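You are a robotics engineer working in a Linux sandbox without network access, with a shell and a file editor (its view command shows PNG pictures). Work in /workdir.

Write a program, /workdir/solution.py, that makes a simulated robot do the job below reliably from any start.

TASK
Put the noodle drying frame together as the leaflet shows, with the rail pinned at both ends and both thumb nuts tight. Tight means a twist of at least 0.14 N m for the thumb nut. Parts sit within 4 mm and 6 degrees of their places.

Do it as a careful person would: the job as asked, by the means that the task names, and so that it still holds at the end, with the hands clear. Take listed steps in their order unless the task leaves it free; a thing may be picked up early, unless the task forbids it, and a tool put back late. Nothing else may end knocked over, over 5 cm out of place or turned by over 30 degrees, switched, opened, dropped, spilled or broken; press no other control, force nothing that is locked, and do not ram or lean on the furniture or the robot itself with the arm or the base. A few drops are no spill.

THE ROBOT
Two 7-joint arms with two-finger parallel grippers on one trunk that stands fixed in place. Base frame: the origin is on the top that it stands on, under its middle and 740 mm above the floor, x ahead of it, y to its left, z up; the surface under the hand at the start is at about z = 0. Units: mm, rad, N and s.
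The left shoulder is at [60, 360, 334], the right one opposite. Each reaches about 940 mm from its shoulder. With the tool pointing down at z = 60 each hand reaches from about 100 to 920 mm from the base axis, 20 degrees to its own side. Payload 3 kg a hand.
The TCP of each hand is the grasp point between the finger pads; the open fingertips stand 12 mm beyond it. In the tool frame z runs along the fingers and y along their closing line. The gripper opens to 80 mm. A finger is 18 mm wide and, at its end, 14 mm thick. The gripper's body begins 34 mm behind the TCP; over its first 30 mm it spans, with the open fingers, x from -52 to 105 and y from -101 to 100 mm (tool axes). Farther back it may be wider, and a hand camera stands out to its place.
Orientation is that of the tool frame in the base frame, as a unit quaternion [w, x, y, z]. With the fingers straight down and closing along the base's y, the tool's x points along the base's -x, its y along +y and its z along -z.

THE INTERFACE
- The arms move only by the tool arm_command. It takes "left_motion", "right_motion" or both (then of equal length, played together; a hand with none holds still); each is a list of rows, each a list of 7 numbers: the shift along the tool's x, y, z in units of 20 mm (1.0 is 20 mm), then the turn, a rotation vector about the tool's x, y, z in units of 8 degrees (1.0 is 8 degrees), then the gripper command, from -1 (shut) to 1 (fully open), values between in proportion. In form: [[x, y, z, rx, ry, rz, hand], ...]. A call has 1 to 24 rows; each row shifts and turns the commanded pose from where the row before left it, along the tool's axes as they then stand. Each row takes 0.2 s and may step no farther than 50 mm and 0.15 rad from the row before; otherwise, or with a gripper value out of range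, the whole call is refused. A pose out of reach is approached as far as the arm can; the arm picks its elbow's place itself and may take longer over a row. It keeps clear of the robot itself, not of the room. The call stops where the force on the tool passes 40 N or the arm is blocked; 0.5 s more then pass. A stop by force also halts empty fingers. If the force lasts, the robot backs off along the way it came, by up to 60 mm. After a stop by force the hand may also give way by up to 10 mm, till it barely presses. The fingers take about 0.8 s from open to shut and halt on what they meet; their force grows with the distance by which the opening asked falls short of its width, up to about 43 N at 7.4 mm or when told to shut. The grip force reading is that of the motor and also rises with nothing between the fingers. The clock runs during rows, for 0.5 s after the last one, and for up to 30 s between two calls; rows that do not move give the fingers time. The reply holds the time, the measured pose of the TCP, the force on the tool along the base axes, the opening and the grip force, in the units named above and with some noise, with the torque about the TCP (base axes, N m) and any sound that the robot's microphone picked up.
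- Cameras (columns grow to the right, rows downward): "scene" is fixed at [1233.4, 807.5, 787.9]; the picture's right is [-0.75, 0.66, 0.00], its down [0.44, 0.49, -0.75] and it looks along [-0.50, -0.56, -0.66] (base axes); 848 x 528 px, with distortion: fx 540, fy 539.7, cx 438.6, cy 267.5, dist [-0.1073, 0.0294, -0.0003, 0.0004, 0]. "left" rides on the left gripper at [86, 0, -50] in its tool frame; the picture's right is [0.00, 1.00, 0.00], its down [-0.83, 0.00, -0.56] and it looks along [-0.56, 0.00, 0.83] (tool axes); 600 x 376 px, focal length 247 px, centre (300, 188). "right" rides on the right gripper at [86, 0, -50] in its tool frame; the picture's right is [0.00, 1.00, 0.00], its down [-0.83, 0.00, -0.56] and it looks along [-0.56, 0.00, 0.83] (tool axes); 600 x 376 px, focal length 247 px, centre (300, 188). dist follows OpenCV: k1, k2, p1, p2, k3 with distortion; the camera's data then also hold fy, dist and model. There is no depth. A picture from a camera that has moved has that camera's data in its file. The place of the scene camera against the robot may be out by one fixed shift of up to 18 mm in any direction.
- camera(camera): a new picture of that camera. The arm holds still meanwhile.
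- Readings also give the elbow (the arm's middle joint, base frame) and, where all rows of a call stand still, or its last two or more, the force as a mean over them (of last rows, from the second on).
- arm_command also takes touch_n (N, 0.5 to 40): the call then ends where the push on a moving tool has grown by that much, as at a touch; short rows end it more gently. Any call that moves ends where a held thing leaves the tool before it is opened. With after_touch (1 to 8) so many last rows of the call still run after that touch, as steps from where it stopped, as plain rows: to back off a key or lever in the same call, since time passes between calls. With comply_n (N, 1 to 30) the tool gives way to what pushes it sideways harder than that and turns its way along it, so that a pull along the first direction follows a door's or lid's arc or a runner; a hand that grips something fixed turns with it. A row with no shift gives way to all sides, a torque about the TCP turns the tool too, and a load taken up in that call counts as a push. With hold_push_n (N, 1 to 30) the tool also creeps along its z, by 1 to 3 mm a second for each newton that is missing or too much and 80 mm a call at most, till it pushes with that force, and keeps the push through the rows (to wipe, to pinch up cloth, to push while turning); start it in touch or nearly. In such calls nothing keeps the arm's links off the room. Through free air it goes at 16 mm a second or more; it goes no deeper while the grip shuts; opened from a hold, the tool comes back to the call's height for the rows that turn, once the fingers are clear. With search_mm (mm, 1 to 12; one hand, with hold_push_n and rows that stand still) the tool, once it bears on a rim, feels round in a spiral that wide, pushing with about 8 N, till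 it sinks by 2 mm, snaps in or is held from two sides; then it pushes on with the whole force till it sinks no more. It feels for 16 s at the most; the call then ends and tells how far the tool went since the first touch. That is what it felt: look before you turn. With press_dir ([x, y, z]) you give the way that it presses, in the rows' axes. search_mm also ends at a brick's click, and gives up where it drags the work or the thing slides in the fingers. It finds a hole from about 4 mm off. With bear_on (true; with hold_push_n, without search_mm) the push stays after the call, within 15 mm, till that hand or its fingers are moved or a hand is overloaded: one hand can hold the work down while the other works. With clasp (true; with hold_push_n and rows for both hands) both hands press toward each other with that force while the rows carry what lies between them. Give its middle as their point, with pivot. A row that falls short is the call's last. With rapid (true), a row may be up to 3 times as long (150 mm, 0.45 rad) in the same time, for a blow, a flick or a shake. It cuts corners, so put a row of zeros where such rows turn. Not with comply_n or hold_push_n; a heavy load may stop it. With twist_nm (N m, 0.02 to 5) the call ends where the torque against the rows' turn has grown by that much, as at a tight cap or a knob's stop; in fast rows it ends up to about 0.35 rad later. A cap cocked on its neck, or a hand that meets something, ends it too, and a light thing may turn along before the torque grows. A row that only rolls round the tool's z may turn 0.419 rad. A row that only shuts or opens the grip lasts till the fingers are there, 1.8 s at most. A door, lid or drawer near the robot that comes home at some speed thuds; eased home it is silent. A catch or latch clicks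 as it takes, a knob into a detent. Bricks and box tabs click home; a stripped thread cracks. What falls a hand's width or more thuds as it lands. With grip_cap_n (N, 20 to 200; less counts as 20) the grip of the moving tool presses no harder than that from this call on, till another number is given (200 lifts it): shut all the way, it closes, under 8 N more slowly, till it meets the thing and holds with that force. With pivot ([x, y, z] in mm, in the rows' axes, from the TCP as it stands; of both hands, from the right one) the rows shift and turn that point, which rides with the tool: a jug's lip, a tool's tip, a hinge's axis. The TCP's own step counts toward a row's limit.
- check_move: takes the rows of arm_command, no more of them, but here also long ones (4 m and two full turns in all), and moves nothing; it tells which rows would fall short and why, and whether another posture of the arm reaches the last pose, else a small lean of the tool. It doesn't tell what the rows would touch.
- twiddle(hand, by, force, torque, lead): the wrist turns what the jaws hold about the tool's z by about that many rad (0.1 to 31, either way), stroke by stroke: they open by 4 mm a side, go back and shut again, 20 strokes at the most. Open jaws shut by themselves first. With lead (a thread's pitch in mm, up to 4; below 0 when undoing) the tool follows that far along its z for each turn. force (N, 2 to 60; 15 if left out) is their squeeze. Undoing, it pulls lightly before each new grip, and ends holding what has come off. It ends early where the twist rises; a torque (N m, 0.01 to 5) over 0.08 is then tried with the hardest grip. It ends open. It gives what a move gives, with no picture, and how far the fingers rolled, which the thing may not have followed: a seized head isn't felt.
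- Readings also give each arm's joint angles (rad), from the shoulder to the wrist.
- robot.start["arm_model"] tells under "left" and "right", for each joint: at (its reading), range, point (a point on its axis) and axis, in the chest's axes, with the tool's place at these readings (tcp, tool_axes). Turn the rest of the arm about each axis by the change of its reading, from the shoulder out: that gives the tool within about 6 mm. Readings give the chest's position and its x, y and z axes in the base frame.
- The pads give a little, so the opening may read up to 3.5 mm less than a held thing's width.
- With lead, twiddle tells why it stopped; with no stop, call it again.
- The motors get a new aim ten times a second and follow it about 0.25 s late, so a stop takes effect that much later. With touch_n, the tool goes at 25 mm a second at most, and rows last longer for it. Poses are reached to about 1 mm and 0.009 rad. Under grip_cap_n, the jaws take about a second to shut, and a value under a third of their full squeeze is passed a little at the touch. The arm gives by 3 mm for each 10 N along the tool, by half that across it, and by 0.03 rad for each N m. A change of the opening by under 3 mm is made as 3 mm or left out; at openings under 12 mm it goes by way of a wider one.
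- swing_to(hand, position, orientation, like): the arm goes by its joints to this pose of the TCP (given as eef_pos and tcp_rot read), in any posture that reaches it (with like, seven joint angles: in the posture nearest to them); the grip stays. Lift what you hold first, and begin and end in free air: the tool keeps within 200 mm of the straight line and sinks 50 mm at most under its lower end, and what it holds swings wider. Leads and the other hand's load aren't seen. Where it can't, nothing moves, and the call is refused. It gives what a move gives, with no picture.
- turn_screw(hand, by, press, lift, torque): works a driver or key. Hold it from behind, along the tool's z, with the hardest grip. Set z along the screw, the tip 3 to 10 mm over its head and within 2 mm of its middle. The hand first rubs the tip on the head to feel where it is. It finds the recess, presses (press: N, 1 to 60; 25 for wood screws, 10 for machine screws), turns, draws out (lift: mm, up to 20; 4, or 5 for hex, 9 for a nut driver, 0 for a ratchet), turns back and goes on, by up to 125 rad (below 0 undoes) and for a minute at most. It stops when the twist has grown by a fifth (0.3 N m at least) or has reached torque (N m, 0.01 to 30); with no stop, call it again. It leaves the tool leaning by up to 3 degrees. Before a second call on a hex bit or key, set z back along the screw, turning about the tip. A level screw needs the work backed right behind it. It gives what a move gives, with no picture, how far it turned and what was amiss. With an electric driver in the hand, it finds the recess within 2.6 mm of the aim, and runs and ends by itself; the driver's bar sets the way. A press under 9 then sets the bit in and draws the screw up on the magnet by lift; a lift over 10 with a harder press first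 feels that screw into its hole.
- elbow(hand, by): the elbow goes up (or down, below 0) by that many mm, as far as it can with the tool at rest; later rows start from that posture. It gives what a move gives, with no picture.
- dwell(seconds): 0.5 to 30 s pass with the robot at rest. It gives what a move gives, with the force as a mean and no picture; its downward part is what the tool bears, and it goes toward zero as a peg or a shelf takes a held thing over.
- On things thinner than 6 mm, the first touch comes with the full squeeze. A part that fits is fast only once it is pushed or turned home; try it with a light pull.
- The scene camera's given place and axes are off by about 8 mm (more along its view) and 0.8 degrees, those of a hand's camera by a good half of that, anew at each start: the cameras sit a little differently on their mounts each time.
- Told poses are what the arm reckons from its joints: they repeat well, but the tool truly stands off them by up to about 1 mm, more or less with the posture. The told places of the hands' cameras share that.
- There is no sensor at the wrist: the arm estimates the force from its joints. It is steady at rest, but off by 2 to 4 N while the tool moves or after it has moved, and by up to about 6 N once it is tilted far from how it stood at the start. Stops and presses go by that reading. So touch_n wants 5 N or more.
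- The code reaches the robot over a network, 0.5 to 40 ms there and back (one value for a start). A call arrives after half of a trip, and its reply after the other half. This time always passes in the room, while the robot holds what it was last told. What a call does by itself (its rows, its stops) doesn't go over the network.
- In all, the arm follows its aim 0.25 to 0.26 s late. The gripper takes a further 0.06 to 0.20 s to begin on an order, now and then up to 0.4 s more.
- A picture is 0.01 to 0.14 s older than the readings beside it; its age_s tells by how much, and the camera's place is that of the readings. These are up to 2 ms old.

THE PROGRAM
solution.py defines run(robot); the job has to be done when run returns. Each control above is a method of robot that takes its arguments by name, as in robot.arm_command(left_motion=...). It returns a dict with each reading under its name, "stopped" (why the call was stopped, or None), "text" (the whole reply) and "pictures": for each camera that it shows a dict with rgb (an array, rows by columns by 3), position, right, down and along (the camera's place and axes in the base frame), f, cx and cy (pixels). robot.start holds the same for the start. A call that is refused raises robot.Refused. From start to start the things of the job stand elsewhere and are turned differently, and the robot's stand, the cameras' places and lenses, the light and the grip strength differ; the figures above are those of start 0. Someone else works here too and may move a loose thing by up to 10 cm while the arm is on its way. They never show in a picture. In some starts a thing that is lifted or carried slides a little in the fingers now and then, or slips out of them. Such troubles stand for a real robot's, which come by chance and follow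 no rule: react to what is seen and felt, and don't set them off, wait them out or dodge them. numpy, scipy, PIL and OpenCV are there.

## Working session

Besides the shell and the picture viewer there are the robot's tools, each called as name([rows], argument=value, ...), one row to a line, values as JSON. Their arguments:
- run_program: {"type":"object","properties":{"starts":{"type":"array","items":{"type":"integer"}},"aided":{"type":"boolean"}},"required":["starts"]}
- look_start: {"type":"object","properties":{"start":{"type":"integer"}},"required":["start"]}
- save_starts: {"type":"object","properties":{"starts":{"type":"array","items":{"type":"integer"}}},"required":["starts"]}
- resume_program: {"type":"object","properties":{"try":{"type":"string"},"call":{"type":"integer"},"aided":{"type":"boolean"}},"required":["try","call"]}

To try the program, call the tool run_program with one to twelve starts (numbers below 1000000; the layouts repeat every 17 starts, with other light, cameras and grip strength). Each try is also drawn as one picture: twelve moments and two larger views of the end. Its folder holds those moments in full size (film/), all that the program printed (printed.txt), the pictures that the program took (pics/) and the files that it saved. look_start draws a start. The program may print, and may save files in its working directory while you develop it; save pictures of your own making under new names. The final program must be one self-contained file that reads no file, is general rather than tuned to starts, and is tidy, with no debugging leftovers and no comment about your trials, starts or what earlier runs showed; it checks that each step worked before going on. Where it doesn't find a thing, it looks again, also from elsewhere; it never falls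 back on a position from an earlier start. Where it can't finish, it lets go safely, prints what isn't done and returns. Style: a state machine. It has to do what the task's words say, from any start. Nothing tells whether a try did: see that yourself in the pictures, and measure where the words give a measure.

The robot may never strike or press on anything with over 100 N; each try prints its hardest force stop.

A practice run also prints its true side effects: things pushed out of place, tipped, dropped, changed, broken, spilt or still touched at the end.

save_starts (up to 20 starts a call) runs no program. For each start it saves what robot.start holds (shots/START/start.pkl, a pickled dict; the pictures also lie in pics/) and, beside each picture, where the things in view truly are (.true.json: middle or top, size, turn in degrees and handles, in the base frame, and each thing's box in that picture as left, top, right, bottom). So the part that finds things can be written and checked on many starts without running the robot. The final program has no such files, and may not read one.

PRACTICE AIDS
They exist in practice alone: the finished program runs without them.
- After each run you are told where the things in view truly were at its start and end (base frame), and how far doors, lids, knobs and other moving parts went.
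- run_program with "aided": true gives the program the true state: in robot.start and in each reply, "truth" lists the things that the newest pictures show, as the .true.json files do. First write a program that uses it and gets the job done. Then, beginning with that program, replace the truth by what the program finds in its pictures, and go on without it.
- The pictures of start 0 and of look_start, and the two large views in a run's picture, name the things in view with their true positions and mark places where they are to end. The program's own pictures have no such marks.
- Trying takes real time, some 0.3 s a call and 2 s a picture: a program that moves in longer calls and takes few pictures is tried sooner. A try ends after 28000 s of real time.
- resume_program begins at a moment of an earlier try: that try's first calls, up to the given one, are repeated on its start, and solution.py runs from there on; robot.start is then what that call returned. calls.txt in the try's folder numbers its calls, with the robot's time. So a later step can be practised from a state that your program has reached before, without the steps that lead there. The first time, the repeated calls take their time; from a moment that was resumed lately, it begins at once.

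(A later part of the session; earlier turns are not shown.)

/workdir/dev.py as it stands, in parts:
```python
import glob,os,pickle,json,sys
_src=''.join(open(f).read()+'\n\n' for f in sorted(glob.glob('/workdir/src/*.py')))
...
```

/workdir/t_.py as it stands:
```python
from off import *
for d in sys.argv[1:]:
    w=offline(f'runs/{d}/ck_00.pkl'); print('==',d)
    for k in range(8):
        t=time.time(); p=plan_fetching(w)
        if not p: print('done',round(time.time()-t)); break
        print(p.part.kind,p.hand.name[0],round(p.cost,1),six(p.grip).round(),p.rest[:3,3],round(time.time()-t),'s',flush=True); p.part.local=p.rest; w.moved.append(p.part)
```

```bash
cd /workdir && cat src/j_job.py src/g_cell.py
```

```text
# ----------------------------------------------------------------------------
# The job as a state machine: each state does one step and returns the next state
# ----------------------------------------------------------------------------

class Job:
    PATIENCE = 8        # troubles in a row after which the job is given up
    STEPS = 400         # and states in all

    def __init__(self, robot):
        self.robot, self.place = robot, Workplace(robot)
        self.slots, self.slot, self.plan = [], None, None
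        self.troubles, self.inspected = 0, False

    def run(self, state):
        for _ in range(self.STEPS):
            try:
                print('STATE',state.__name__,file=LOG)
                state = state()
            except (Trouble, self.robot.Refused) as trouble:
                print(f"Trouble: {trouble}.")
                print('TROUBLE',trouble,file=LOG)
                self.troubles += 1
                state = self.recover if self.troubles <= self.PATIENCE else None
            if not state:
                break
        self.finish()

    def holder(self):
        return next((hand for hand in self.place.hands.values() if hand.load), None)

    def survey(self):
        self.place.survey(self.troubles)
        self.slots, self.troubles = frame_slots(self.place.plank), 0
        return self.choose

    def choose(self):
        """Decides what is to be done next."""
        place, empty = self.place, [slot for slot in self.slots if not slot.part]
        if self.holder():
            return self.join if self.slot in empty and self.troubles < 2 else self.put_aside
        if place.last_seen is not None or any(place.missing(slot.kind) for slot in empty):
            place.seek()
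        self.slot = next((slot for slot in self.slots if slot.part and not slot.settled), None)
        if self.slot:
            return self.settle
        if not empty:
            return None if self.inspected else self.inspect
        self.plan = empty == self.slots and len(place.moved) < 10 and plan_fetching(place)
        if not self.plan:
            self.plan, self.slot = plan_step(place, [slot for slot in empty if slot.kind == empty[0].kind])
        print('PLAN',self.plan.part.kind,self.plan.hand.name,round(self.plan.cost,2),self.plan.part.local[:3,3],six(self.plan.grip),self.plan.rest is not None and self.plan.rest[:3,3],'cpu',round(_time.process_time(),1),file=LOG)
        return self.pick

    def pick(self):
        pick_up(self.place, self.plan)
        return self.join if self.slot else self.relay

    def relay(self):
        set_down(self.place, self.holder(), [self.plan.rest])
        self.troubles = 0
        return self.choose

    def put_aside(self):
        if self.holder():
            put_aside(self.place, self.holder())
        return self.choose

    def join(self):
        place, hand, slot = self.place, self.holder(), self.slot
        self.inspected = False
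        place.park(place.other(hand))
        check_grip(place, hand, [place.picture(hand.name)])
        if slot.kind == "rail":
            thread_rail(place, hand, slot)
        else:
            lower_into(place, hand, slot)
            leave_in(place, hand, slot, hand.load, ENTRIES[slot.kind].end)
        self.troubles = 0
        return self.choose

    def settle(self):
        """Tightens a nut, or slides another part to its place."""
        self.inspected = False
        if self.slot.kind == "nut":
            tighten(self.place, self.slot)
        else:
            self.slot.settled = True
            set_right(self.place, self.slot)
        self.troubles = 0
        return self.choose

    def check_hands(self):
        """Gives up what has slipped out of the fingers, and opens them where they are shut on something else."""
        self.place.read(self.robot.dwell(seconds=1))
        for hand in self.place.hands.values():
            if hand.load and hand.gap < 3:
                self.place.forget(hand.load)
                hand.load = None
            elif hand.load:
                hand.held_width = min(hand.held_width, hand.gap + 3)
            elif hand.opening == 0 and hand.gap > 3:
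                hand.set_fingers(hand.gap + 8)

    def recover(self):
        """Frees the hands after a trouble; then all is looked at afresh."""
        self.check_hands()
        if not self.slots:
            return self.survey
        self.place.unseen = Boxes()
        for hand in self.place.hands.values():
            if not hand.load and not hand.parked:
                self.place.back_off(hand)
        return self.inspect

    def inspect(self):
        """Looks the frame over and marks what has to be set right."""
        inspect_frame(self.place, self.slots)
        for slot in self.slots:
            if slot.part and length(slot.error()) > ASTRAY and HANDLING[slot.kind].seated and slot.corrections < 3:
                print('ASTRAY',slot.kind,slot.error(),file=LOG)
                slot.settled = False
                slot.corrections += 1
        self.inspected = True
        return self.choose

    def finish(self):
        """Puts down what is still held, clears the hands away and tells how far the job is done."""
        parking = [functools.partial(self.place.park, hand) for hand in self.place.hands.values()]
        for step in [self.check_hands, self.put_aside, *parking]:
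            try:
                step()
            except (Trouble, self.robot.Refused) as trouble:
                print(f"Trouble: {trouble}.")
        undone = [slot.kind for slot in self.slots if not (slot.part and slot.settled and length(slot.error()) < 4)]
        if undone or not self.slots:
            print("Not done:", ", ".join(undone) or "all of it")
        else:
            print("The frame is together." if self.inspected else "Not done: the last check of the frame")


def run(robot):
    job = Job(robot)
    job.run(job.survey)
# ----------------------------------------------------------------------------
# The workplace: what stands where, looking at it and moving among it
# ----------------------------------------------------------------------------

KIT = {"block": 1, "upright": 2, "rail": 1, "arm": 2, "rod": 6, "pin": 2, "nut": 2}
REACH = ((-60, 980), (-850, 1000))   # the part of the table that is searched
HOVER = 45.0                         # height over a thing at which the hand stands by
RETREAT = 40.0                       # how far the hand draws back from a thing
TABLE = Boxes.spanning(((-900, 1600), both(1600), (-200, 0)))
BEHIND = Boxes.spanning(((-900, 120), both(190), (0, 1100)), ((-900, -60), both(1600), (0, 220)))


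def slab(height):
    """Stands for all things on the table up to a height, till they are found."""
    return Boxes.spanning(((170, 1600), both(1600), (0, height)))


def bare_table(views):
    """Which points of a fine grid over the table the views show to be bare, and the table's extent."""
    points = ground(REACH, 4)
    bare = np.any([sample(colour_map(view, "table"), view.project(points)) > 0.5 for view in views], axis=0)
    bare = cv2.medianBlur(bare.astype(np.uint8), 3)
    _, labels, sizes, _ = cv2.connectedComponentsWithStats(cv2.morphologyEx(bare, cv2.MORPH_OPEN, np.ones((5, 5))))
    if len(sizes) < 2:
        raise Trouble("the table is not in view")
    top = points[labels == 1 + sizes[1:, cv2.CC_STAT_AREA].argmax(), :2]
    return bare > 0, np.percentile(top, (0.5, 99.5), axis=0).T


def slanted(azimuth, slant):
    """A direction that is slanted from straight down toward an azimuth."""
    return carry(tool_turn(azimuth, slant), Z)


class Workplace:
    def __init__(self, robot):
        self.robot = robot
        self.hands = {name: Hand(robot, name, self.read) for name in HANDS}
        self.scene_mount = Node(camera_pose(robot.start["pictures"]["scene"]))
        self.table_colours = {}
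        self.parts, self.plank = [], None
        self.moved = []                     # the parts that have been put down elsewhere
        self.last_seen = None               # where a thing was that has gone missing
        self.unseen = slab(270)
        self.felt = Boxes()                 # where the fingers have met something unknown
        self.bare_table = self.table_top = None

    def read(self, reply):
        for hand in self.hands.values():
            hand.read(reply)

    def other(self, hand):
        return next(h for h in self.hands.values() if h is not hand)

    def tools(self):
        return {name: Node(hand.pose) for name, hand in self.hands.items()}

    def loose(self, kind=None):
        return [p for p in self.parts if p.parent is None and p.kind in KIT and kind in (None, p.kind)]

    def built(self):
        return [p for p in self.parts if isinstance(p.parent, Part)]

    def site(self):
        """The room that the finished frame takes up."""
        return Boxes.spanning((both(RAIL_END), both(108), (0, 236))).moved(self.plank.local)

    def missing(self, kind):
        return KIT[kind] - sum(p.kind == kind for p in self.parts)

    # -- moving about

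    def obstacles(self, ignoring=()):
        """Everything that stands still: the table, the back of the robot and what is not held."""
        standing = [p for p in self.parts if p not in ignoring and not isinstance(p.parent, str)]
        return Boxes.joined([TABLE, BEHIND, self.unseen, self.felt] + [p.shape.hull.moved(p.world()) for p in standing])

    def obstacles_for(self, hand):
        other = self.other(hand)
        return Boxes.joined([self.obstacles(), other.bulk().grown(8), other.arm.base])

    def travel(self, hand, joints, target):
        """Takes an arm through free air to a posture; what it holds is kept over the table."""
        hand.parked = False
        over = self.table_top + (70, -70) if hand.load else None
        for _ in range(4):
            path = hand.arm.path(hand.joints, joints, hand.hand_bulk(), self.obstacles_for(hand), over)
            if path is None:
                break
            for waypoint in path[1:-1]:
                hand.swing(waypoint)
                if np.abs(hand.joints - waypoint).max() > 0.1:
                    break
            else:
                return hand.swing(joints, target)
        raise NoRoom(f"no clear way for the {hand.name} arm")

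    def go_to_best(self, hand, targets, costs, margin=20):
        """Takes the tool to the cheapest of the poses that leave it this much room, and opens empty fingers."""
        targets, obstacles = np.array(targets), self.obstacles_for(hand)
        room = hand.arm.hand_bulk(OPEN, hand.load_bulk()).moved(targets).gaps(obstacles, margin + 15).min(1)
        costs = np.where(room >= margin, np.array(costs) + (margin + 15 - room) / 30, np.inf)
        order = [k for k in np.argsort(costs) if np.isfinite(costs[k])]
        for first in range(0, len(order), 48):
            batch = order[first:first + 48]
            strain, joints = hand.arm.postures(targets[batch, None], obstacles, hand.joints, 8)
            best = np.argmin(strain + costs[batch])
            if np.isfinite(strain[best]):
                self.travel(hand, joints[best, 0], targets[batch[best]])
                if not hand.load:
                    hand.open()
                return
        raise NoRoom(f"no room for the {hand.name} hand")

    def back_off(self, hand):
        """Draws a hand back or up, whichever gives it more room, if it needs any."""
        targets = np.array([hand.aim, hand.aim @ shift(0, 0, -RETREAT), shift(0, 0, RETREAT) @ hand.aim])
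        room = hand.hand_bulk().moved(targets).gaps(self.obstacles_for(hand), 60).min(1)
        hand.glide(targets[room.argmax()], step=12, touch_n=20, rest=1)

    def park(self, hand):
        if not hand.parked:
            targets = [shift(330, hand.side * 720, 380) @ tool_turn(yaw, 0) for yaw in range(0, 360, 45)]
            self.go_to_best(hand, targets, np.zeros(len(targets)))
            hand.parked = True

    # -- looking

    def picture(self, camera):
        picture = self.robot.camera(camera=camera)["pictures"][camera]
        mount, bulk = self.scene_mount, []
        for name, hand in self.hands.items():
            if name == camera:
                hand.pose, mount = camera_pose(picture) @ inverse(hand.told_mount), hand.mount
            else:
                bulk += [hand.arm.link_bulk(hand.joints).grown(-6), hand.arm.palm.moved(hand.pose), hand.arm.base]
            bulk.append(fingers(hand.gap).grown(1.5).moved(hand.pose))
        view = View(picture, mount, self.tools(), Boxes.joined(bulk))
        colour = table_colour(view)
        if colour is not None:
            self.table_colours[camera] = colour
        view.table_colour = self.table_colours.get(camera, next(iter(self.table_colours.values()), np.zeros(3)))
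        return view

    def aim_camera(self, hand, point, directions, distance, cost=lambda tool: 0.0):
        """Has a hand's camera look at a point along one of the directions."""
        targets = [shift(point) @ aligned(-Z, direction) @ turn(Z, roll) @ DOWN @ shift(0, 0, -distance)
                   @ inverse(hand.mount.local) for direction in directions for roll in range(0, 360, 30)]
        self.go_to_best(hand, targets, [cost(tool) for tool in targets])

    def view_of(self, hand, *aim):
        self.aim_camera(hand, *aim)
        return self.picture(hand.name)

    def view_from_above(self, hand, point, distance):
        directions = [-Z] + [slanted(azimuth, slant) for slant in (20, 40) for azimuth in range(0, 360, 45)]
        return self.view_of(hand, point, directions, distance,
                            lambda tool: angle_between((tool @ hand.mount.local)[:3, 2], -Z) / 10)

    def close_views(self):
        """Pictures from the hands that are at the work."""
        return [self.picture(name) for name, hand in self.hands.items() if not hand.parked]

    def watch(self, hand, points, tools):
        """Has the other hand look at points from the side, if it can keep clear of these poses of the hand."""
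        watcher, middle = self.other(hand), points.mean(0)
        screens = Boxes.joined([hand.bulk()] + [p.shape.solid.moved(p.world()) for p in self.built()])

        def cost(tool):
            eye = (tool @ watcher.mount.local)[:3, 3]
            return 8 * screens.hide(points, eye).mean() + 3 * (1 - abs(unit(eye - middle) @ hand.pose[:3, 1]))

        self.unseen = Boxes.joined([hand.hand_bulk().moved(tool) for tool in tools])
        with contextlib.suppress(NoRoom):
            self.aim_camera(watcher, middle, [slanted(azimuth, slant) for azimuth in range(0, 360, 20)
                                              for slant in (50, 70)], 210, cost)
        self.unseen = Boxes()

    def overview(self, attempt):
        """Pictures of the whole table from high up, from other places at each attempt."""
        for hand in self.hands.values():
            hand.glide(shift(0, 0, max(0, 380 - hand.pose[2, 3])) @ hand.pose, step=45)
        for hand in self.hands.values():
            self.park(hand)
        views = [self.picture("scene")]
        middle = (bare_table(views)[1][0, 1] - 295) * X + carry(turn(Z, 140 * attempt), 70 * X) * (attempt > 0)
        for hand in self.hands.values():
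            self.park(self.other(hand))
            views += [self.view_from_above(hand, middle + hand.side * y * Y, 430) for y in (170, 500)]
        return views

    def views_round(self, point):
        """Three close pictures of a point from each hand, with the hand turned differently."""
        views, directions = [], [slanted(azimuth, 28) for azimuth in range(0, 360, 45)]
        for hand in reversed(self.hands.values()):
            self.park(self.other(hand))
            turns = [hand.pose]
            for _ in range(3):
                views.append(self.view_of(hand, point, directions, 270,
                                          lambda tool: sum(max(0, 80 - apart(tool, t)[1]) for t in turns) / 15))
                turns.append(hand.pose)
        return views

    def survey(self, attempt):
        """Looks the table over, corrects the cameras and finds the things."""
        self.parts, self.unseen = [], slab(270)
        self.scene_mount.local = camera_pose(self.robot.start["pictures"]["scene"])
        for hand in self.hands.values():
            hand.mount.local = hand.told_mount
        wide = self.overview(attempt)
        leaflet = find_leaflet(wide)
        planks = [p for view in wide[1:] for p in find("plank", [view], [], REACH, 1, RESTS["plank"], ROUGH)]
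        if not (leaflet and planks):
            raise Trouble("the plank and the leaflet are not both in view")
        plank = Part("plank", levelled(max(planks, key=lambda p: p.score).local))
        self.parts, self.unseen = [leaflet], slab(60)
        views = wide + self.views_round(plank.local[:3, 3])
        agreeing = calibrate(views, plank, [leaflet])
        if wide[0] not in agreeing or any(sum(v.mount is h.mount for v in agreeing) < 3 for h in self.hands.values()):
            raise Trouble("the cameras do not agree about the plank")
        fit(views, [leaflet], {leaflet: FLAT}, [plank], (10, 6, 3, 1.5))
        self.parts, self.plank = [leaflet, plank], plank
        for kind in KIT:
            self.parts += find(kind, wide, self.parts, REACH, KIT[kind], RESTS[kind][:2 if kind == "pin" else 1])
        things = self.parts[1:]
        result = fit(views, things, {**dict.fromkeys(things, FLAT), **camera_leeway(views)}, self.parts)
        print('SURVEY',len(agreeing),shares(result),len(things),file=LOG)
        if result.share(plank) < 0.85:
            raise Trouble("the plank has not stayed where it was")
        self.bare_table, self.table_top = bare_table(wide)
        self.unseen = Boxes()

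    def still_there(self, views, part):
        """Whether a loose thing lies where it did; close views follow it if it has crept."""
        close, before = [view for view in views if view.mount.parent], part.local
        if colour_fit(close, part, self.parts)[1] < 0.45:
            colour, shown = colour_fit(views, part, self.parts)
            return shown < 0.6 or colour > 0.15
        if merit(views, part, self.parts, (2, 2, 0.3, 0.1, 0.1, 1.5)) > 0.5:
            part.local = before
            return True
        part.local = before
        search(views, part, self.parts, (7, 7, 0, 0, 0, 3))
        print('LOOSE',part.kind,six(before),six(part.local),file=LOG)
        return merit(views, part, self.parts, FLAT) > CONVINCING

    def check_loose(self, views, near=None):
        """Forgets the loose things that the views show to be gone, and tells which they are."""
        gone = [part for part in self.loose() if (near is None or length((part.local[:3, 3] - near)[:2]) < 330)
                and not self.still_there(views, part)]
        for part in gone:
            print('GONE',part.kind,six(part.local),file=LOG)
            self.forget(part)
        return gone

    def forget(self, part):
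        self.last_seen = part.world(self.tools())[:3, 3]
        self.parts.remove(part)

    def seek(self):
        """Looks for the missing things, from over where one was last seen and then from elsewhere."""
        spots = [(750, 170), (600, -170), (600, 500), (600, -500), (350, 500), (350, -500), (750, -100)]
        if self.last_seen is not None:
            x, y, _ = self.last_seen
            spots = [(x, y), (x - 130, y - 130), (x - 130, y + 130)] + spots
        self.unseen = slab(60)
        for x, y in spots:
            hand, views = self.hands["left" if y > 0 else "right"], []
            for aside in both(60):
                with contextlib.suppress(NoRoom):
                    self.park(self.other(hand))
                    views.append(self.view_from_above(hand, (min(x, 800), y + aside, 0), 330))
            views.append(self.picture("scene"))
            self.check_loose(views)
            for kind in filter(self.missing, KIT):
                self.parts += find(kind, views, self.parts, REACH, self.missing(kind))
            print('SEEK',x,y,[(p.kind,six(p.local).tolist(),round(p.score,2)) for p in self.parts[-2:] if hasattr(p,'score')],list(filter(self.missing, KIT)),file=LOG)
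            if not any(self.missing(kind) for kind in KIT if kind != "block"):
                break
        self.unseen, self.last_seen = Boxes(), None
```

```bash
cd /workdir && sed -i 's/^import glob,os,pickle,json,sys$/import glob,os,pickle,json,sys\nLOG=sys.stdout/' dev.py && cat off.py t_plan.py xj.py && (time python3 t_.py 026_start9 026_start0 026_start4 026_start7)
```

```text
from dev import *
import time
_cwd=os.getcwd(); os.chdir('/tmp'); CK=None; exec(open('/workdir/harness.py').read()); os.chdir(_cwd); LOG=sys.stdout
class Fake: pass
def offline(f):
    ck=pickle.load(open(f,'rb')); r=Fake(); r.start=ck['start']; w=Workplace(r); w.read(ck['last']); load_state(w,ck['state']); return w
def why(hand,route,opening,obst):
    route=np.array(route); g=hand.arm.hand_bulk(opening).moved(route).gaps(obst,8)
    c,q=hand.arm.postures(route[None],obst,None,30); c2,q2=hand.arm.postures(route[None],Boxes(),None,30)
    return 'gaps',g.min(1).round(1),'box',g.argmin(1),'cost',c.round(2),'free',c2.round(2)
"""t_plan.py kind rest_index n : plan from random odd rests"""
from off import *
kind,ri,n=sys.argv[1],int(sys.argv[2]),int(sys.argv[3]); rng=np.random.default_rng(int(sys.argv[4]) if len(sys.argv)>4 else 0)
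stage={'upright':'01','rail':'02','pin':'04','arm':'06','nut':'08','rod':'14'}[kind]
files=sorted(glob.glob(f'/workdir/runs/02[456]*/ck_{stage}.pkl'))
for k in range(n):
    f=files[rng.integers(len(files))]; w=offline(f); slots=slots_of(w)
    if not w.loose(kind): continue
    part=w.loose(kind)[0]; others=Boxes.joined([p.shape.hull.moved(p.world()) for p in w.parts if p is not part])
    while True:
        c=w.plank.local[:2,3]+rng.normal(0,(130,260)); T=shift(*c,0)@turn(Z,rng.uniform(0,360))@RESTS[kind][ri]
        o=corners(part.shape.hull.moved(T)).reshape(-1,3)[:,:2]
        if part.shape.hull.moved(T).gaps(others).min()>12 and (o>w.table_top[:,0]).all() and (o<w.table_top[:,1]).all() and c[0]>w.plank.local[0,3]-200: break
    part.local=T; out=[]; t=time.time()
    for step in range(4):
        try: plan,slot=plan_step(w,[s for s in slots if not s.part and s.kind==kind])
        except Trouble as e: out.append('FAIL'); break
        out.append('%s %s %.1f %s'%(plan.part.kind,plan.hand.name[0],plan.cost,'' if slot else '>'+str(plan.rest[:3,3].round())))
        if slot: break
        plan.part.local=plan.rest; w.moved.append(plan.part)
    print(f[14:-10],T[:2,3].round(),'rel',carry(inverse(w.plank.local),T[:3,3])[:2].round(),out,round(time.time()-t),'s',flush=True)
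def judge(robot):
    things={}
    for c in ('left','right','scene'):
        for t in robot.camera(camera=c).get('truth') or []: things[(t['name'],tuple(t['centre']))]=t
    things=list(things.values()); pl=[t for t in things if 'plank' in t['name']]
    if not pl: return
    P=inverse(shift(*pl[0]['centre'][:2],0)@turn(Z,pl[0]['yaw']))
    places={'upright':[(s*116,0,118.5) for s in (-1,1)],'rail':[(0,0,97.5)],'pin':[(s*134,0,101.5) for s in (-1,1)],'arm':[(s*116,0,209) for s in (-1,1)],'nut':[(s*116,0,228) for s in (-1,1)],'rod':[(0,y,216.8) for y in NOTCHES]}
    out=[]
    for k,ps in places.items():
        c=np.array([carry(P,t['centre']) for t in things if t['name'].endswith(k)]).reshape(-1,3)
        out.append(k+' '+' '.join('%.1f'%np.linalg.norm(c-p,axis=1).min() if len(c) else '-' for p in ps))
    log('JUDGE',' | '.join(out),'t',robot.last['time'])
def run(robot):
    robot=Spy(robot)
    try:
        if CK:
            w,ck=resumed(robot); job=Job.__new__(Job); job.place=w; job.slots=slots_of(w); job.slot=job.plan=None; job.troubles=0; job.fetched=[]; job.inspected=False; job.robot=robot; state=job.choose
        else: job=Job(robot); state=job.survey
        old=Job.choose; seen=[None]
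        def choose(self):
            n=sum(s.part is not None for s in self.slots)
            if n!=seen[0]:
                if seen[0] is not None or not CK: checkpoint(self.place,'%02d'%n)
                seen[0]=n
            if n>=STOP and n<15 and all(s.settled for s in self.slots if s.part): return None
            return old(self)
        Job.choose=choose
        if CK: state=job.choose
        job.run(state)
        judge(robot)
    finally: flush()
== 026_start9
FETCH nut 1.633182433269565 True
nut l 0.2 [ -0.  -0.  16. -69. 166.   0.] [444. 626.   0.] 11 s
FETCH nut inf True
nut l 1.5 [  0.   0.  19. 176.   0.  39.] [552. 446.   0.] 11 s
FETCH pin 3.6466366485256954 False
pin l 0.6 [ -5.   8.  18. 123. -71.  60.] [516. 554.  29.] 15 s
FETCH pin inf False
pin l 1.0 [ -5.   8.  18. 123. -71.  60.] [ 480. -166.   29.] 20 s
FETCH rail inf False
rail l 4.9 [ 120.   -0.    5.    0. -180.   -0.] [ 444. -310.   10.] 14 s
done 12
== 026_start0
FETCH nut inf True
nut l 2.2 [ -0.  -0.  17.  79. 136. -17.] [516. 482.   0.] 12 s
FETCH nut inf True
nut l 3.8 [ -3.   2.  19. 151. -41.  63.] [516. 374.   0.] 13 s
FETCH pin inf False
FETCH rail inf False
rail r 3.0 [-120.   -0.    7.    0.  160.    0.] [ 516. -418.   10.] 14 s
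FETCH pin inf False
pin l 6.1 [ -6.   0.  15. 127.  -0. 127.] [ 444. -130.    9.] 22 s
done 12
== 026_start4
FETCH nut 0.7322179677171312 True
nut r 0.3 [  -0.   -0.   16. -178.   23.   -0.] [ 480. -634.    0.] 13 s
FETCH nut 0.828754448716627 True
nut l 0.8 [   0.   -0.   18. -175.  -23.  -23.] [552. 482.   0.] 13 s
FETCH arm 5.766005771264141 False
arm l 2.9 [   0.  -47.   17. -116. -116.  -21.] [480. 374.   0.] 17 s
FETCH rail 3.682986721471022 False
rail r 2.2 [ -0.   0.   4.  -0. 180.  -0.] [ 408. -706.   10.] 14 s
done 13
== 026_start7
FETCH nut 4.73197054330358 True
nut l 0.6 [  -0.   -0.   16. -174.  -47.   -0.] [480.  14.   0.] 10 s
FETCH nut 2.406747527116569 True
nut l 0.5 [  -0.   -0.   18. -169.  -45.  -22.] [372. 698.   0.] 10 s
FETCH rail inf False
rail l 0.4 [   0.   -0.    5. -180.   -0.    0.] [ 444. -202.   10.] 20 s
done 16
real	4m43.227s
user	4m33.095s
sys	0m1.266s
```

```bash
cd /workdir && cat src/d_finding.py && sed -n 1,140p src/b_shapes.py
```

```text
# ----------------------------------------------------------------------------
# Finding things in pictures
# ----------------------------------------------------------------------------

# Ranges of redness, blueness and brightness (see colour_logs), each less the table's
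COLOURS = {
    "table": ((-0.2, 0.17), (-0.15, 0.13), (-1.3, 1.0)),
    "brown": ((0.45, 1.0), (-0.27, 0.2), (-1.9, 0.3)),
    "pale": ((0.25, 0.7), (-0.29, 0.04), (-0.9, 1.0)),
    "red": ((0.72, 3.0), (0.24, 2.0), (-2.7, 0.2)),
    "brass": ((0.08, 0.8), (-2.0, -0.23), (-1.6, 1.2)),
    "blue": ((-0.4, 0.3), (0.15, 1.0), (-2.2, 0.0)),
}
WOOD = {"brown", "pale"}

# How each kind of thing can lie, the usual ways first
RESTS = {
    "plank": [pose()],
    "upright": [shift(0, 0, 8) @ turn(Y, 90) @ shift(0, 0, -85), shift(0, 0, 23) @ turn(X, 90) @ shift(0, 0, -85)],
    "rail": [shift(0, 0, 10), shift(0, 0, 10) @ turn(X, 90)],
    "arm": [pose(), shift(0, 0, 14) @ turn(Y, 90) @ shift(0, 0, -11), shift(0, 0, ARM_TOP) @ turn(Y, 180)],
    "pin": [shift(0, 0, SHANK + 1), shift(0, 0, 9) @ turn(Y, 90), shift(0, 0, 20) @ turn(Y, 180)],
    "nut": [pose(), shift(0, 0, 12.4) @ turn(Y, 90) @ shift(0, 0, -8), shift(0, 0, NUT_TOP) @ turn(Y, 180)],
    "rod": [shift(0, 0, 16), shift(0, 0, ROD_RADIUS), shift(0, 0, PLANK_TOP + SHOULDER + ARM_TOP + 2)],
    "block": [pose()],
}
FLAT = (8, 8, 0.06, 0.03, 0.03, 4)     # leeway of a thing that lies on the table
ROUGH = (10, 10, 10, 0.8, 0.8, 4)      # the same, as an uncorrected camera sees it
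ASKEW = (5, 5, 5, 6, 6, 4)             # leeway of a thing that has fallen on others
CONVINCING = 0.63                      # least merit of a thing that counts as seen


def colour_logs(view):
    red, green, blue = np.log(view.smooth + 4).transpose(2, 0, 1)
    return np.dstack([red - green, blue + red / 2 - 1.5 * green, green])


def table_colour(view):
    """The commonest blue-green colour in a view."""
    logs = colour_logs(view)[::3, ::3].reshape(-1, 3)
    logs = logs[(logs[:, 0] < -0.05) & (logs[:, 1] < -0.05) & (logs[:, 1] > -0.45)]
    return np.median(logs, axis=0) if len(logs) > 2000 else None


def colour_map(view, colour):
    """How well each pixel fits a colour, from 0 to 1."""
    if colour not in view.cache:
        logs = colour_logs(view) - view.table_colour
        low, high = np.array(COLOURS[colour]).T
        depth = np.minimum(logs - low, high - logs) / (0.08, 0.08, 0.3)
        view.cache[colour] = np.clip(depth.min(2) + 0.5, 0, 1).astype(np.float32)
    return view.cache[colour]


def corners(boxes):
    signs = np.array(list(itertools.product(both(1), repeat=3)))
    return np.array([carry(T, signs * (half + radius))
                     for T, half, radius in zip(boxes.poses, boxes.halves, boxes.radii)]).reshape(-1, 8, 3)


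def silhouette(view, boxes):
    """The pixels that boxes cover."""
    mask, camera = np.zeros(view.rgb.shape[:2], np.uint8), view.camera
    for box in corners(boxes):
        depth = carry(inverse(camera), box)[:, 2]
        if depth.max() > 10:
            front, back = box[depth > 10], box[depth <= 10]
            a, b = depth[depth > 10, None], depth[None, depth <= 10]
            cut = front[:, None] + ((a - 10) / (a - b))[..., None] * (back[None] - front[:, None])
            pixels = view.project(np.vstack([front, cut.reshape(-1, 3)]), camera)
            cv2.fillConvexPoly(mask, cv2.convexHull(np.round(pixels).astype(np.int32)), 1)
    return mask


def ground(region, cell, height=0.0):
    """A grid of points over ((x0, x1), (y0, y1)), indexed by y and x."""
    x, y = np.meshgrid(*[np.arange(low, high, cell) for low, high in region])
    return np.dstack([x, y, np.full_like(x, height)])


def guesses(view, shape, rest, region, known, count):
    """Poses within a region at which a patch of the thing's colour has its outline."""
    box = corners(shape.hull.moved(rest))
    if shape.kind == "pin" and abs(rest[2, 2]) > 0.5:
        box = box[1:]
    low, high = box.min((0, 1)), box.max((0, 1))
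    size = (high - low)[:2].max()
    cell = 2.0 if size < 100 else 3.0
    reach = int((np.abs([low[:2], high[:2]]).max() * 1.15 + 30) / cell)
    points = ground([(a - reach * cell, b + reach * cell) for a, b in region], cell, (low[2] + high[2]) / 2)
    pixels = view.project(points)
    alike = [p.shape.solid.grown(2).moved(p.world(view.tools)) for p in known
             if p.kind == "leaflet" or p.shape.colour == shape.colour or WOOD >= {p.shape.colour, shape.colour}]
    hidden = silhouette(view, Boxes.joined([view.bulk] + alike))
    seen = sample(1 - hidden.astype(np.float32), pixels)
    patch = sample(colour_map(view, shape.colour), pixels) * seen
    sight = view.camera[:3, 3] - points[patch > 0.5].mean(0) if (patch > 0.5).any() else Z
    smear = min(length(sight[:2]) / max(sight[2], 1), 1.5) * (high[2] - low[2]) / 2
    round_about = size < 30 and abs(rest[2, 2]) > 0.5
    best, yaws = None, None
    for yaw in [0] if round_about else np.arange(0, 360 if shape.kind == "pin" else 180, min(1300 / size, 30)):
        inner = np.zeros((2 * reach + 1,) * 2, np.uint8)
        for b in box:
            outline = carry(turn(Z, yaw), b)[:, :2] / cell + reach
            cv2.fillConvexPoly(inner, cv2.convexHull(np.round(outline * 16).astype(np.int32)), 1, shift=4)
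        away = cv2.distanceTransform(1 - inner, cv2.DIST_L2, 3) * cell
        halo = (away > smear + 1) & (away < smear + 10)
        template = (inner / inner.sum() - 1.0 * halo / halo.sum()).astype(np.float32)
        score = cv2.matchTemplate(patch, template, cv2.TM_CCORR)
        score = cv2.GaussianBlur(score, (0, 0), 1.0)
        if best is None:
            best, yaws = score, np.zeros(score.shape)
        else:
            yaws[score > best] = yaw
            best = np.maximum(best, score)
    found = []
    spacing = int(max((high - low)[:2].min() / 2, 12) / cell) * 2 + 1
    peaks = np.argwhere((best >= cv2.dilate(best, np.ones((spacing, spacing), np.uint8))) & (best > 0.25))
    for row, column in sorted(peaks.tolist(), key=lambda p: -best[p[0], p[1]])[:count]:
        x, y, _ = points[row + reach, column + reach]
        found.append((best[row, column], shift(x, y, 0) @ turn(Z, yaws[row, column]) @ rest))
    return found


def leaflet_guess(views, region):
    """The pose at which the leaflet's outline has the table outside it and none inside."""
    edges = SHAPES["leaflet"].edges[::16]
    outward = unit(edges[:, 6:9] + edges[:, 9:12])
    yaws = np.arange(-40, 41, 5)
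    for cell in (24, 8, 3):
        spots = ground(region, cell).reshape(-1, 1, 3)
        scores = np.zeros((len(yaws), len(spots)))
        for (k, yaw), view in itertools.product(enumerate(yaws), views):
            out, inner = (view.project(spots + carry(turn(Z, yaw), edges[:, :3] + s * cell * outward)) for s in (1, -1))
            table = colour_map(view, "table")
            scores[k] += ((sample(table, out) - 1.5 * sample(table, inner)) * view.inside(inner)).sum(1)
        k, spot = np.unravel_index(scores.argmax(), scores.shape)
        region = [(middle - 2 * cell, middle + 2 * cell) for middle in spots[spot, 0, :2]]
        best = shift(spots[spot, 0]) @ turn(Z, yaws[k])
        yaws = yaws[k] + np.arange(-3, 4) * cell / 14
    return best


def find_leaflet(views):
    """The leaflet, if its outline is borne out by one of the views."""
    guess = leaflet_guess(views, ((100, 800), both(600)))
    for view in views:
        seen = Part("leaflet", guess)
        search([view], seen, [], (16, 16, 10, 0, 0, 2))
        result = fit([view], [seen], {seen: ROUGH})
        if result.share(seen) > 0.8 and result.amount(seen) > 35:
            return Part("leaflet", guess)
    return None


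def colour_fit(views, part, others):
    """How much of the part's bulk shows its colour, less what spills over its outline
    (0 to 1), and the largest share of the part that one view shows."""
    filled, spilt, shown = [np.zeros(0)], [np.zeros(1)], 0.0
    for view in views:
        T, eye = part.world(view.tools), view.camera[:3, 3]
        near = [o.shape.solid.grown(1).moved(o.world(view.tools)) for o in others if o is not part]
        points = carry(T, part.shape.inner_points())
        pixels = view.project(points)
        clear = view.inside(pixels)
        clear[clear] = ~Boxes.joined([view.bulk] + near).hide(points[clear], eye)
        if clear.mean() < 0.15:
            continue
        shown, colour = max(shown, clear.mean()), colour_map(view, part.shape.colour)
        filled.append(sample(colour, pixels[clear]))
        e = view.visible_edges(part, others)
        beside = (e.pixels + e.normals * (2 + 2.5 * view.focal[0] / length(T[:3, 3] - eye)))[e.rim]
        taken = silhouette(view, Boxes.joined(near + [part.shape.solid.moved(T)]))
        spilt.append(sample(colour, beside[sample(taken, beside) == 0]))
    filled = np.concatenate(filled)
    return filled.sum() / max(len(filled), 1) * (1 - np.concatenate(spilt).mean()), shown


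def merit(views, part, others, leeway):
    """Fits a part to the views and tells how convincing it is there, from 0 to 1."""
    share = fit(views, [part], {part: leeway}, others).share(part)
    return float(np.sqrt(share * colour_fit(views, part, others)[0]))


def askew(views, view, part, others):
    """A part that one view shows, tried at all heights and slants: how convincing it is then, and the part."""
    part, middle = Part(part.kind, part.local), carry(part.local, part.shape.middle())
    sight, along = unit(middle - view.camera[:3, 3]), np.ptp(part.shape.edges[:, :3], axis=0).argmax()
    part.local = shift(sight * 14 / sight[2]) @ part.local
    axes = aligned(-Z, sight) @ turn(Z, heading(part.local[:3, along]))
    search_in(axes, views, part, others, (6, 6, 26, 0 if part.kind in ("rod", "pin") else 24, 18, 3))
    score = merit(views, part, others, ASKEW)
    depth = -carry(part.local, part.shape.edges[:, :3])[:, 2].min()
    return score - 0.06 if depth < 3 else 0.0, part


def find(kind, views, known, region, count=1, rests=None, leeway=FLAT):
    """Up to count things of a kind that the hands' cameras show within a region, the most convincing
    first. Unless it is told how they lie, they may lie in any way, also askew on other things."""
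    shape, trials = SHAPES[kind], []
    doubt = {"plank": 45, "pin": 8, "nut": 8, "rod": 10}.get(kind, 16)
    spans = (doubt, doubt, leeway[2], 0, 0, {"pin": 15, "nut": 15, "rod": 2.5}.get(kind, 5))
    for rest in rests or RESTS[kind]:
        seeds = [(score, T, view) for view in views if view.mount.parent
                 for score, T in guesses(view, shape, rest, region, known, count + 2)]
        tried = []
        for _, T, view in sorted(seeds, key=lambda seed: -seed[0]):
            if len(tried) > 2 * count + 2 or any(length(T[:3, 3] - t[:3, 3]) < 7 for t in tried):
                continue
            tried.append(T)
            for flip in (0, 180) if kind in ("upright", "arm", "nut") and abs(rest[2, 2]) < 0.5 else (0,):
                part = Part(kind, T @ inverse(rest) @ turn(Z, flip) @ rest)
                search([view], part, known, spans)
                if not rests and colour_fit([view], part, known)[0] > 0.35:
                    trials.append(askew(views, view, part, known))
                trials.append((merit(views, part, known, leeway), part))
    found, solid = [], [other for other in known if (kind, other.kind) != ("pin", "block")]
    for score, part in sorted(trials, key=lambda trial: -trial[0]):
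        part.score = score
        taken = Boxes.joined([other.shape.solid.moved(other.world(views[0].tools)) for other in solid + found])
        if score > CONVINCING and shape.solid.moved(part.local).gaps(taken).min() > -4:
            found.append(part)
    if 0 < len(found) < count:
        found += find(kind, views, known + found, region, count - len(found), rests, leeway)
    return found[:count]


def around(T, radius):
    return [(middle - radius, middle + radius) for middle in T[:2, 3]]


def calibrate(views, plank, others):
    """Corrects the cameras' mounts so that all views agree about the plank."""
    matches = []
    for view in views:
        seen = Part("plank", plank.local)
        doubt = 10 + 0.075 * apart(view.camera, plank.local)[0]
        search_in(view.camera, [view], seen, others, (doubt, doubt, 20, 0, 0, 2))
        result = fit([view], [seen], {seen: ROUGH}, others, (5, 4, 2.5, 1.5))
        if result.share(seen) > 0.7:
            result.matches[0].part = plank
            matches += result.matches
    if matches:
        fit(views, [plank], {plank: FLAT, **camera_leeway(views)}, others, (40, 12, 4, 1.5), matches)
    return {m.view for m in matches}


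def camera_leeway(views):
    free = {}
    for view in views:
        if view.mount.parent:
            free[view.mount] = (6, 6, 6, 0.6, 0.6, 0.6)
            free[view.tools[view.mount.parent]] = (0.5, 0.5, 0.5, 0.08, 0.08, 0.08)
        else:
            free[view.mount] = (15, 15, 15, 0.9, 0.9, 0.9)
    return free
# ----------------------------------------------------------------------------
# Models of the parts, each in the axes that it has in the finished frame:
# x along the plank, y across it, z up
# ----------------------------------------------------------------------------

PLANK_TOP = 28.0
POST_X = 116.0           # middle of each upright from the middle of the plank
TENON = 25.0             # length of an upright's lower tenon
WINDOW = 70.0            # height of the rail's window over the lower shoulder
SHOULDER = 170.0         # height of the upper shoulder over the lower one
NECK_TOP = 190.0         # end of the upper tenon
STUD_TOP = 207.0
RAIL_END = 152.0
PIN_X = 134.0
SHANK = 28.0
ARM_TOP = 22.0
NOTCHES = (-92.0, -62.0, -32.0, 32.0, 62.0, 92.0)
NOTCH_FLOOR = 12.7
ROD_RADIUS = 6.0
NUT_TOP = 16.0


class Shape:
    """Edges to be matched with pictures, and boxes that stand for the solid."""

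    STEP = 2.5

    def __init__(self, kind, colour):
        self.kind, self.colour = kind, colour
        self.edges = np.zeros((0, 14))   # point, tangent, both face normals, convex, smooth
        self.lathes = []
        self.solid = Boxes()             # lies within the part: what hides things
        self.hull = Boxes()              # encloses the part: what the robot avoids

    def edge(self, a, b, n1, n2, convex=True):
        a, b = np.asarray(a, float), np.asarray(b, float)
        count = max(1, int(length(b - a) / self.STEP) - 1)
        s = np.linspace(0, 1, count + 2)[1:-1, None]
        rest = np.tile(np.r_[unit(b - a), unit(n1), unit(n2), convex, False], (count, 1))
        self.edges = np.vstack([self.edges, np.hstack([a + s * (b - a), rest])])

    def prism(self, outline, axes, low, high, hole=False):
        """An anticlockwise outline in the first two axes, drawn out along the third."""
        u, v, w = np.array(axes, float)
        outline = np.array(outline[::-1] if hole else outline, float)
        sides = np.roll(outline, -1, 0) - outline
        points = outline[:, :1] * u + outline[:, 1:] * v
        normals = unit(sides[:, 1:] * u - sides[:, :1] * v)
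        for k, a in enumerate(points):
            b = points[(k + 1) % len(points)]
            self.edge(a + low * w, b + low * w, normals[k], -w)
            self.edge(a + high * w, b + high * w, normals[k], w)
            convex = sides[k - 1, 0] * sides[k, 1] > sides[k - 1, 1] * sides[k, 0]
            self.edge(a + low * w, a + high * w, normals[k - 1], normals[k], convex)

    def ring(self, T, radius, before, after, convex=True, smooth=False):
        """A circle about T's z between two faces with (radial, axial) normals."""
        a = np.linspace(0, 2 * np.pi, max(16, int(radius * 3.5)), endpoint=False)
        out = np.c_[np.cos(a), np.sin(a), 0 * a] @ T[:3, :3].T
        axis = T[:3, 2]
        rows = np.hstack([T[:3, 3] + radius * out, np.cross(axis, out),
                          before[0] * out + before[1] * axis, after[0] * out + after[1] * axis,
                          np.tile([convex, smooth], (len(a), 1))])
        self.edges = np.vstack([self.edges, rows])

    def lathe(self, profile, T=pose()):
        """A (radius, height) profile, from the bottom up, turned about T's z."""
        profile = np.array(profile, float)
        sides = unit(np.diff(profile, axis=0))
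        normals = np.c_[sides[:, 1], -sides[:, 0]]
        for k in range(1, len(sides)):
            convex = sides[k - 1, 0] * sides[k, 1] > sides[k - 1, 1] * sides[k, 0]
            self.ring(T @ shift(0, 0, profile[k, 1]), profile[k, 0], normals[k - 1], normals[k], convex,
                      smooth=sides[k - 1] @ sides[k] > 0.8)
        for (r0, h0), (r1, h1), normal in zip(profile, profile[1:], normals):
            if h1 - h0 > 1.5:
                self.lathes.append((T, r0, h0, r1, h1, normal))
                r = min(r0, r1)
                core = Boxes.spanning(*[((-a * r, a * r), (-b * r, b * r), (h0, h1))
                                        for a, b in ((.92, .38), (.7, .7), (.38, .92))])
                self.solid = Boxes.joined([self.solid, core.moved(T)])

    def fill(self, *spans):
        self.solid = Boxes.joined([self.solid, Boxes.spanning(*spans)])

    @functools.cache
    def inner_points(self):
        """Points spread evenly through the solid."""
        random, volumes = np.random.default_rng(0), self.solid.halves.prod(1)
        boxes = random.choice(len(volumes), 160, p=volumes / volumes.sum())
        return np.array([carry(self.solid.poses[k], random.uniform(-0.95, 0.95, 3) * self.solid.halves[k])
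                         for k in boxes])

    def middle(self):
        return (self.edges[:, :3].min(0) + self.edges[:, :3].max(0)) / 2

    def outline(self, eye):
        """Points, tangents, outward directions, convexity and whether they are on
        the silhouette, of the edges that face an eye (given in the part's axes)."""
        e = self.edges
        sight = eye - e[:, :3]
        front1, front2 = (sight * e[:, 6:9]).sum(1) > 0, (sight * e[:, 9:12]).sum(1) > 0
        keep = np.select([e[:, 13] > 0, e[:, 12] > 0], [front1 ^ front2, front1 | front2], front1 & front2)
        rows = [np.c_[e[:, :6], unit(e[:, 6:9] + e[:, 9:12]), e[:, 12], front1 ^ front2][keep]]
        for T, r0, h0, r1, h1, (radial, axial) in self.lathes:
            local = carry(inverse(T), eye)
            cosine = (r0 * radial - axial * (local[2] - h0)) / (radial * np.hypot(*local[:2]) + 1e-9)
            if abs(cosine) >= 1:
                continue
            for a in np.arctan2(local[1], local[0]) + np.array([-1, 1]) * np.arccos(cosine):
                out, axis = T[:3, :3] @ (np.cos(a), np.sin(a), 0), T[:3, 2]
                start, end = (T[:3, 3] + r * out + h * axis for r, h in ((r0, h0), (r1, h1)))
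                count = max(1, int((h1 - h0) / 2) - 1)
                s = np.linspace(0, 1, count + 2)[1:-1, None]
                rest = np.r_[unit(end - start), radial * out + axial * axis, 1, 1]
                rows.append(np.hstack([start + s * (end - start), np.tile(rest, (count, 1))]))
        rows = np.vstack(rows)
        return rows[:, :3], rows[:, 3:6], rows[:, 6:9], rows[:, 9] > 0, rows[:, 10] > 0


def rectangle(half_u, half_v, u=0.0, v=0.0):
    return [(u - half_u, v - half_v), (u + half_u, v - half_v),
            (u + half_u, v + half_v), (u - half_u, v + half_v)]


def mirrored(half_outline):
    return list(half_outline) + [(-u, v) for u, v in half_outline[::-1]]


def both(half):
    return -half, half


def plank_shape():
    s = Shape("plank", "brown")
    s.prism(rectangle(150, 60), (X, Y, Z), 0, PLANK_TOP)
    for side in both(1):
        s.prism(rectangle(8.5, 15.5, side * POST_X), (X, Y, Z), 0, PLANK_TOP, hole=True)
        s.fill((both(150), (side * 15.5, side * 60), (0, PLANK_TOP)),
               ((side * (POST_X + 8.5), side * 150), both(60), (0, PLANK_TOP)))
```

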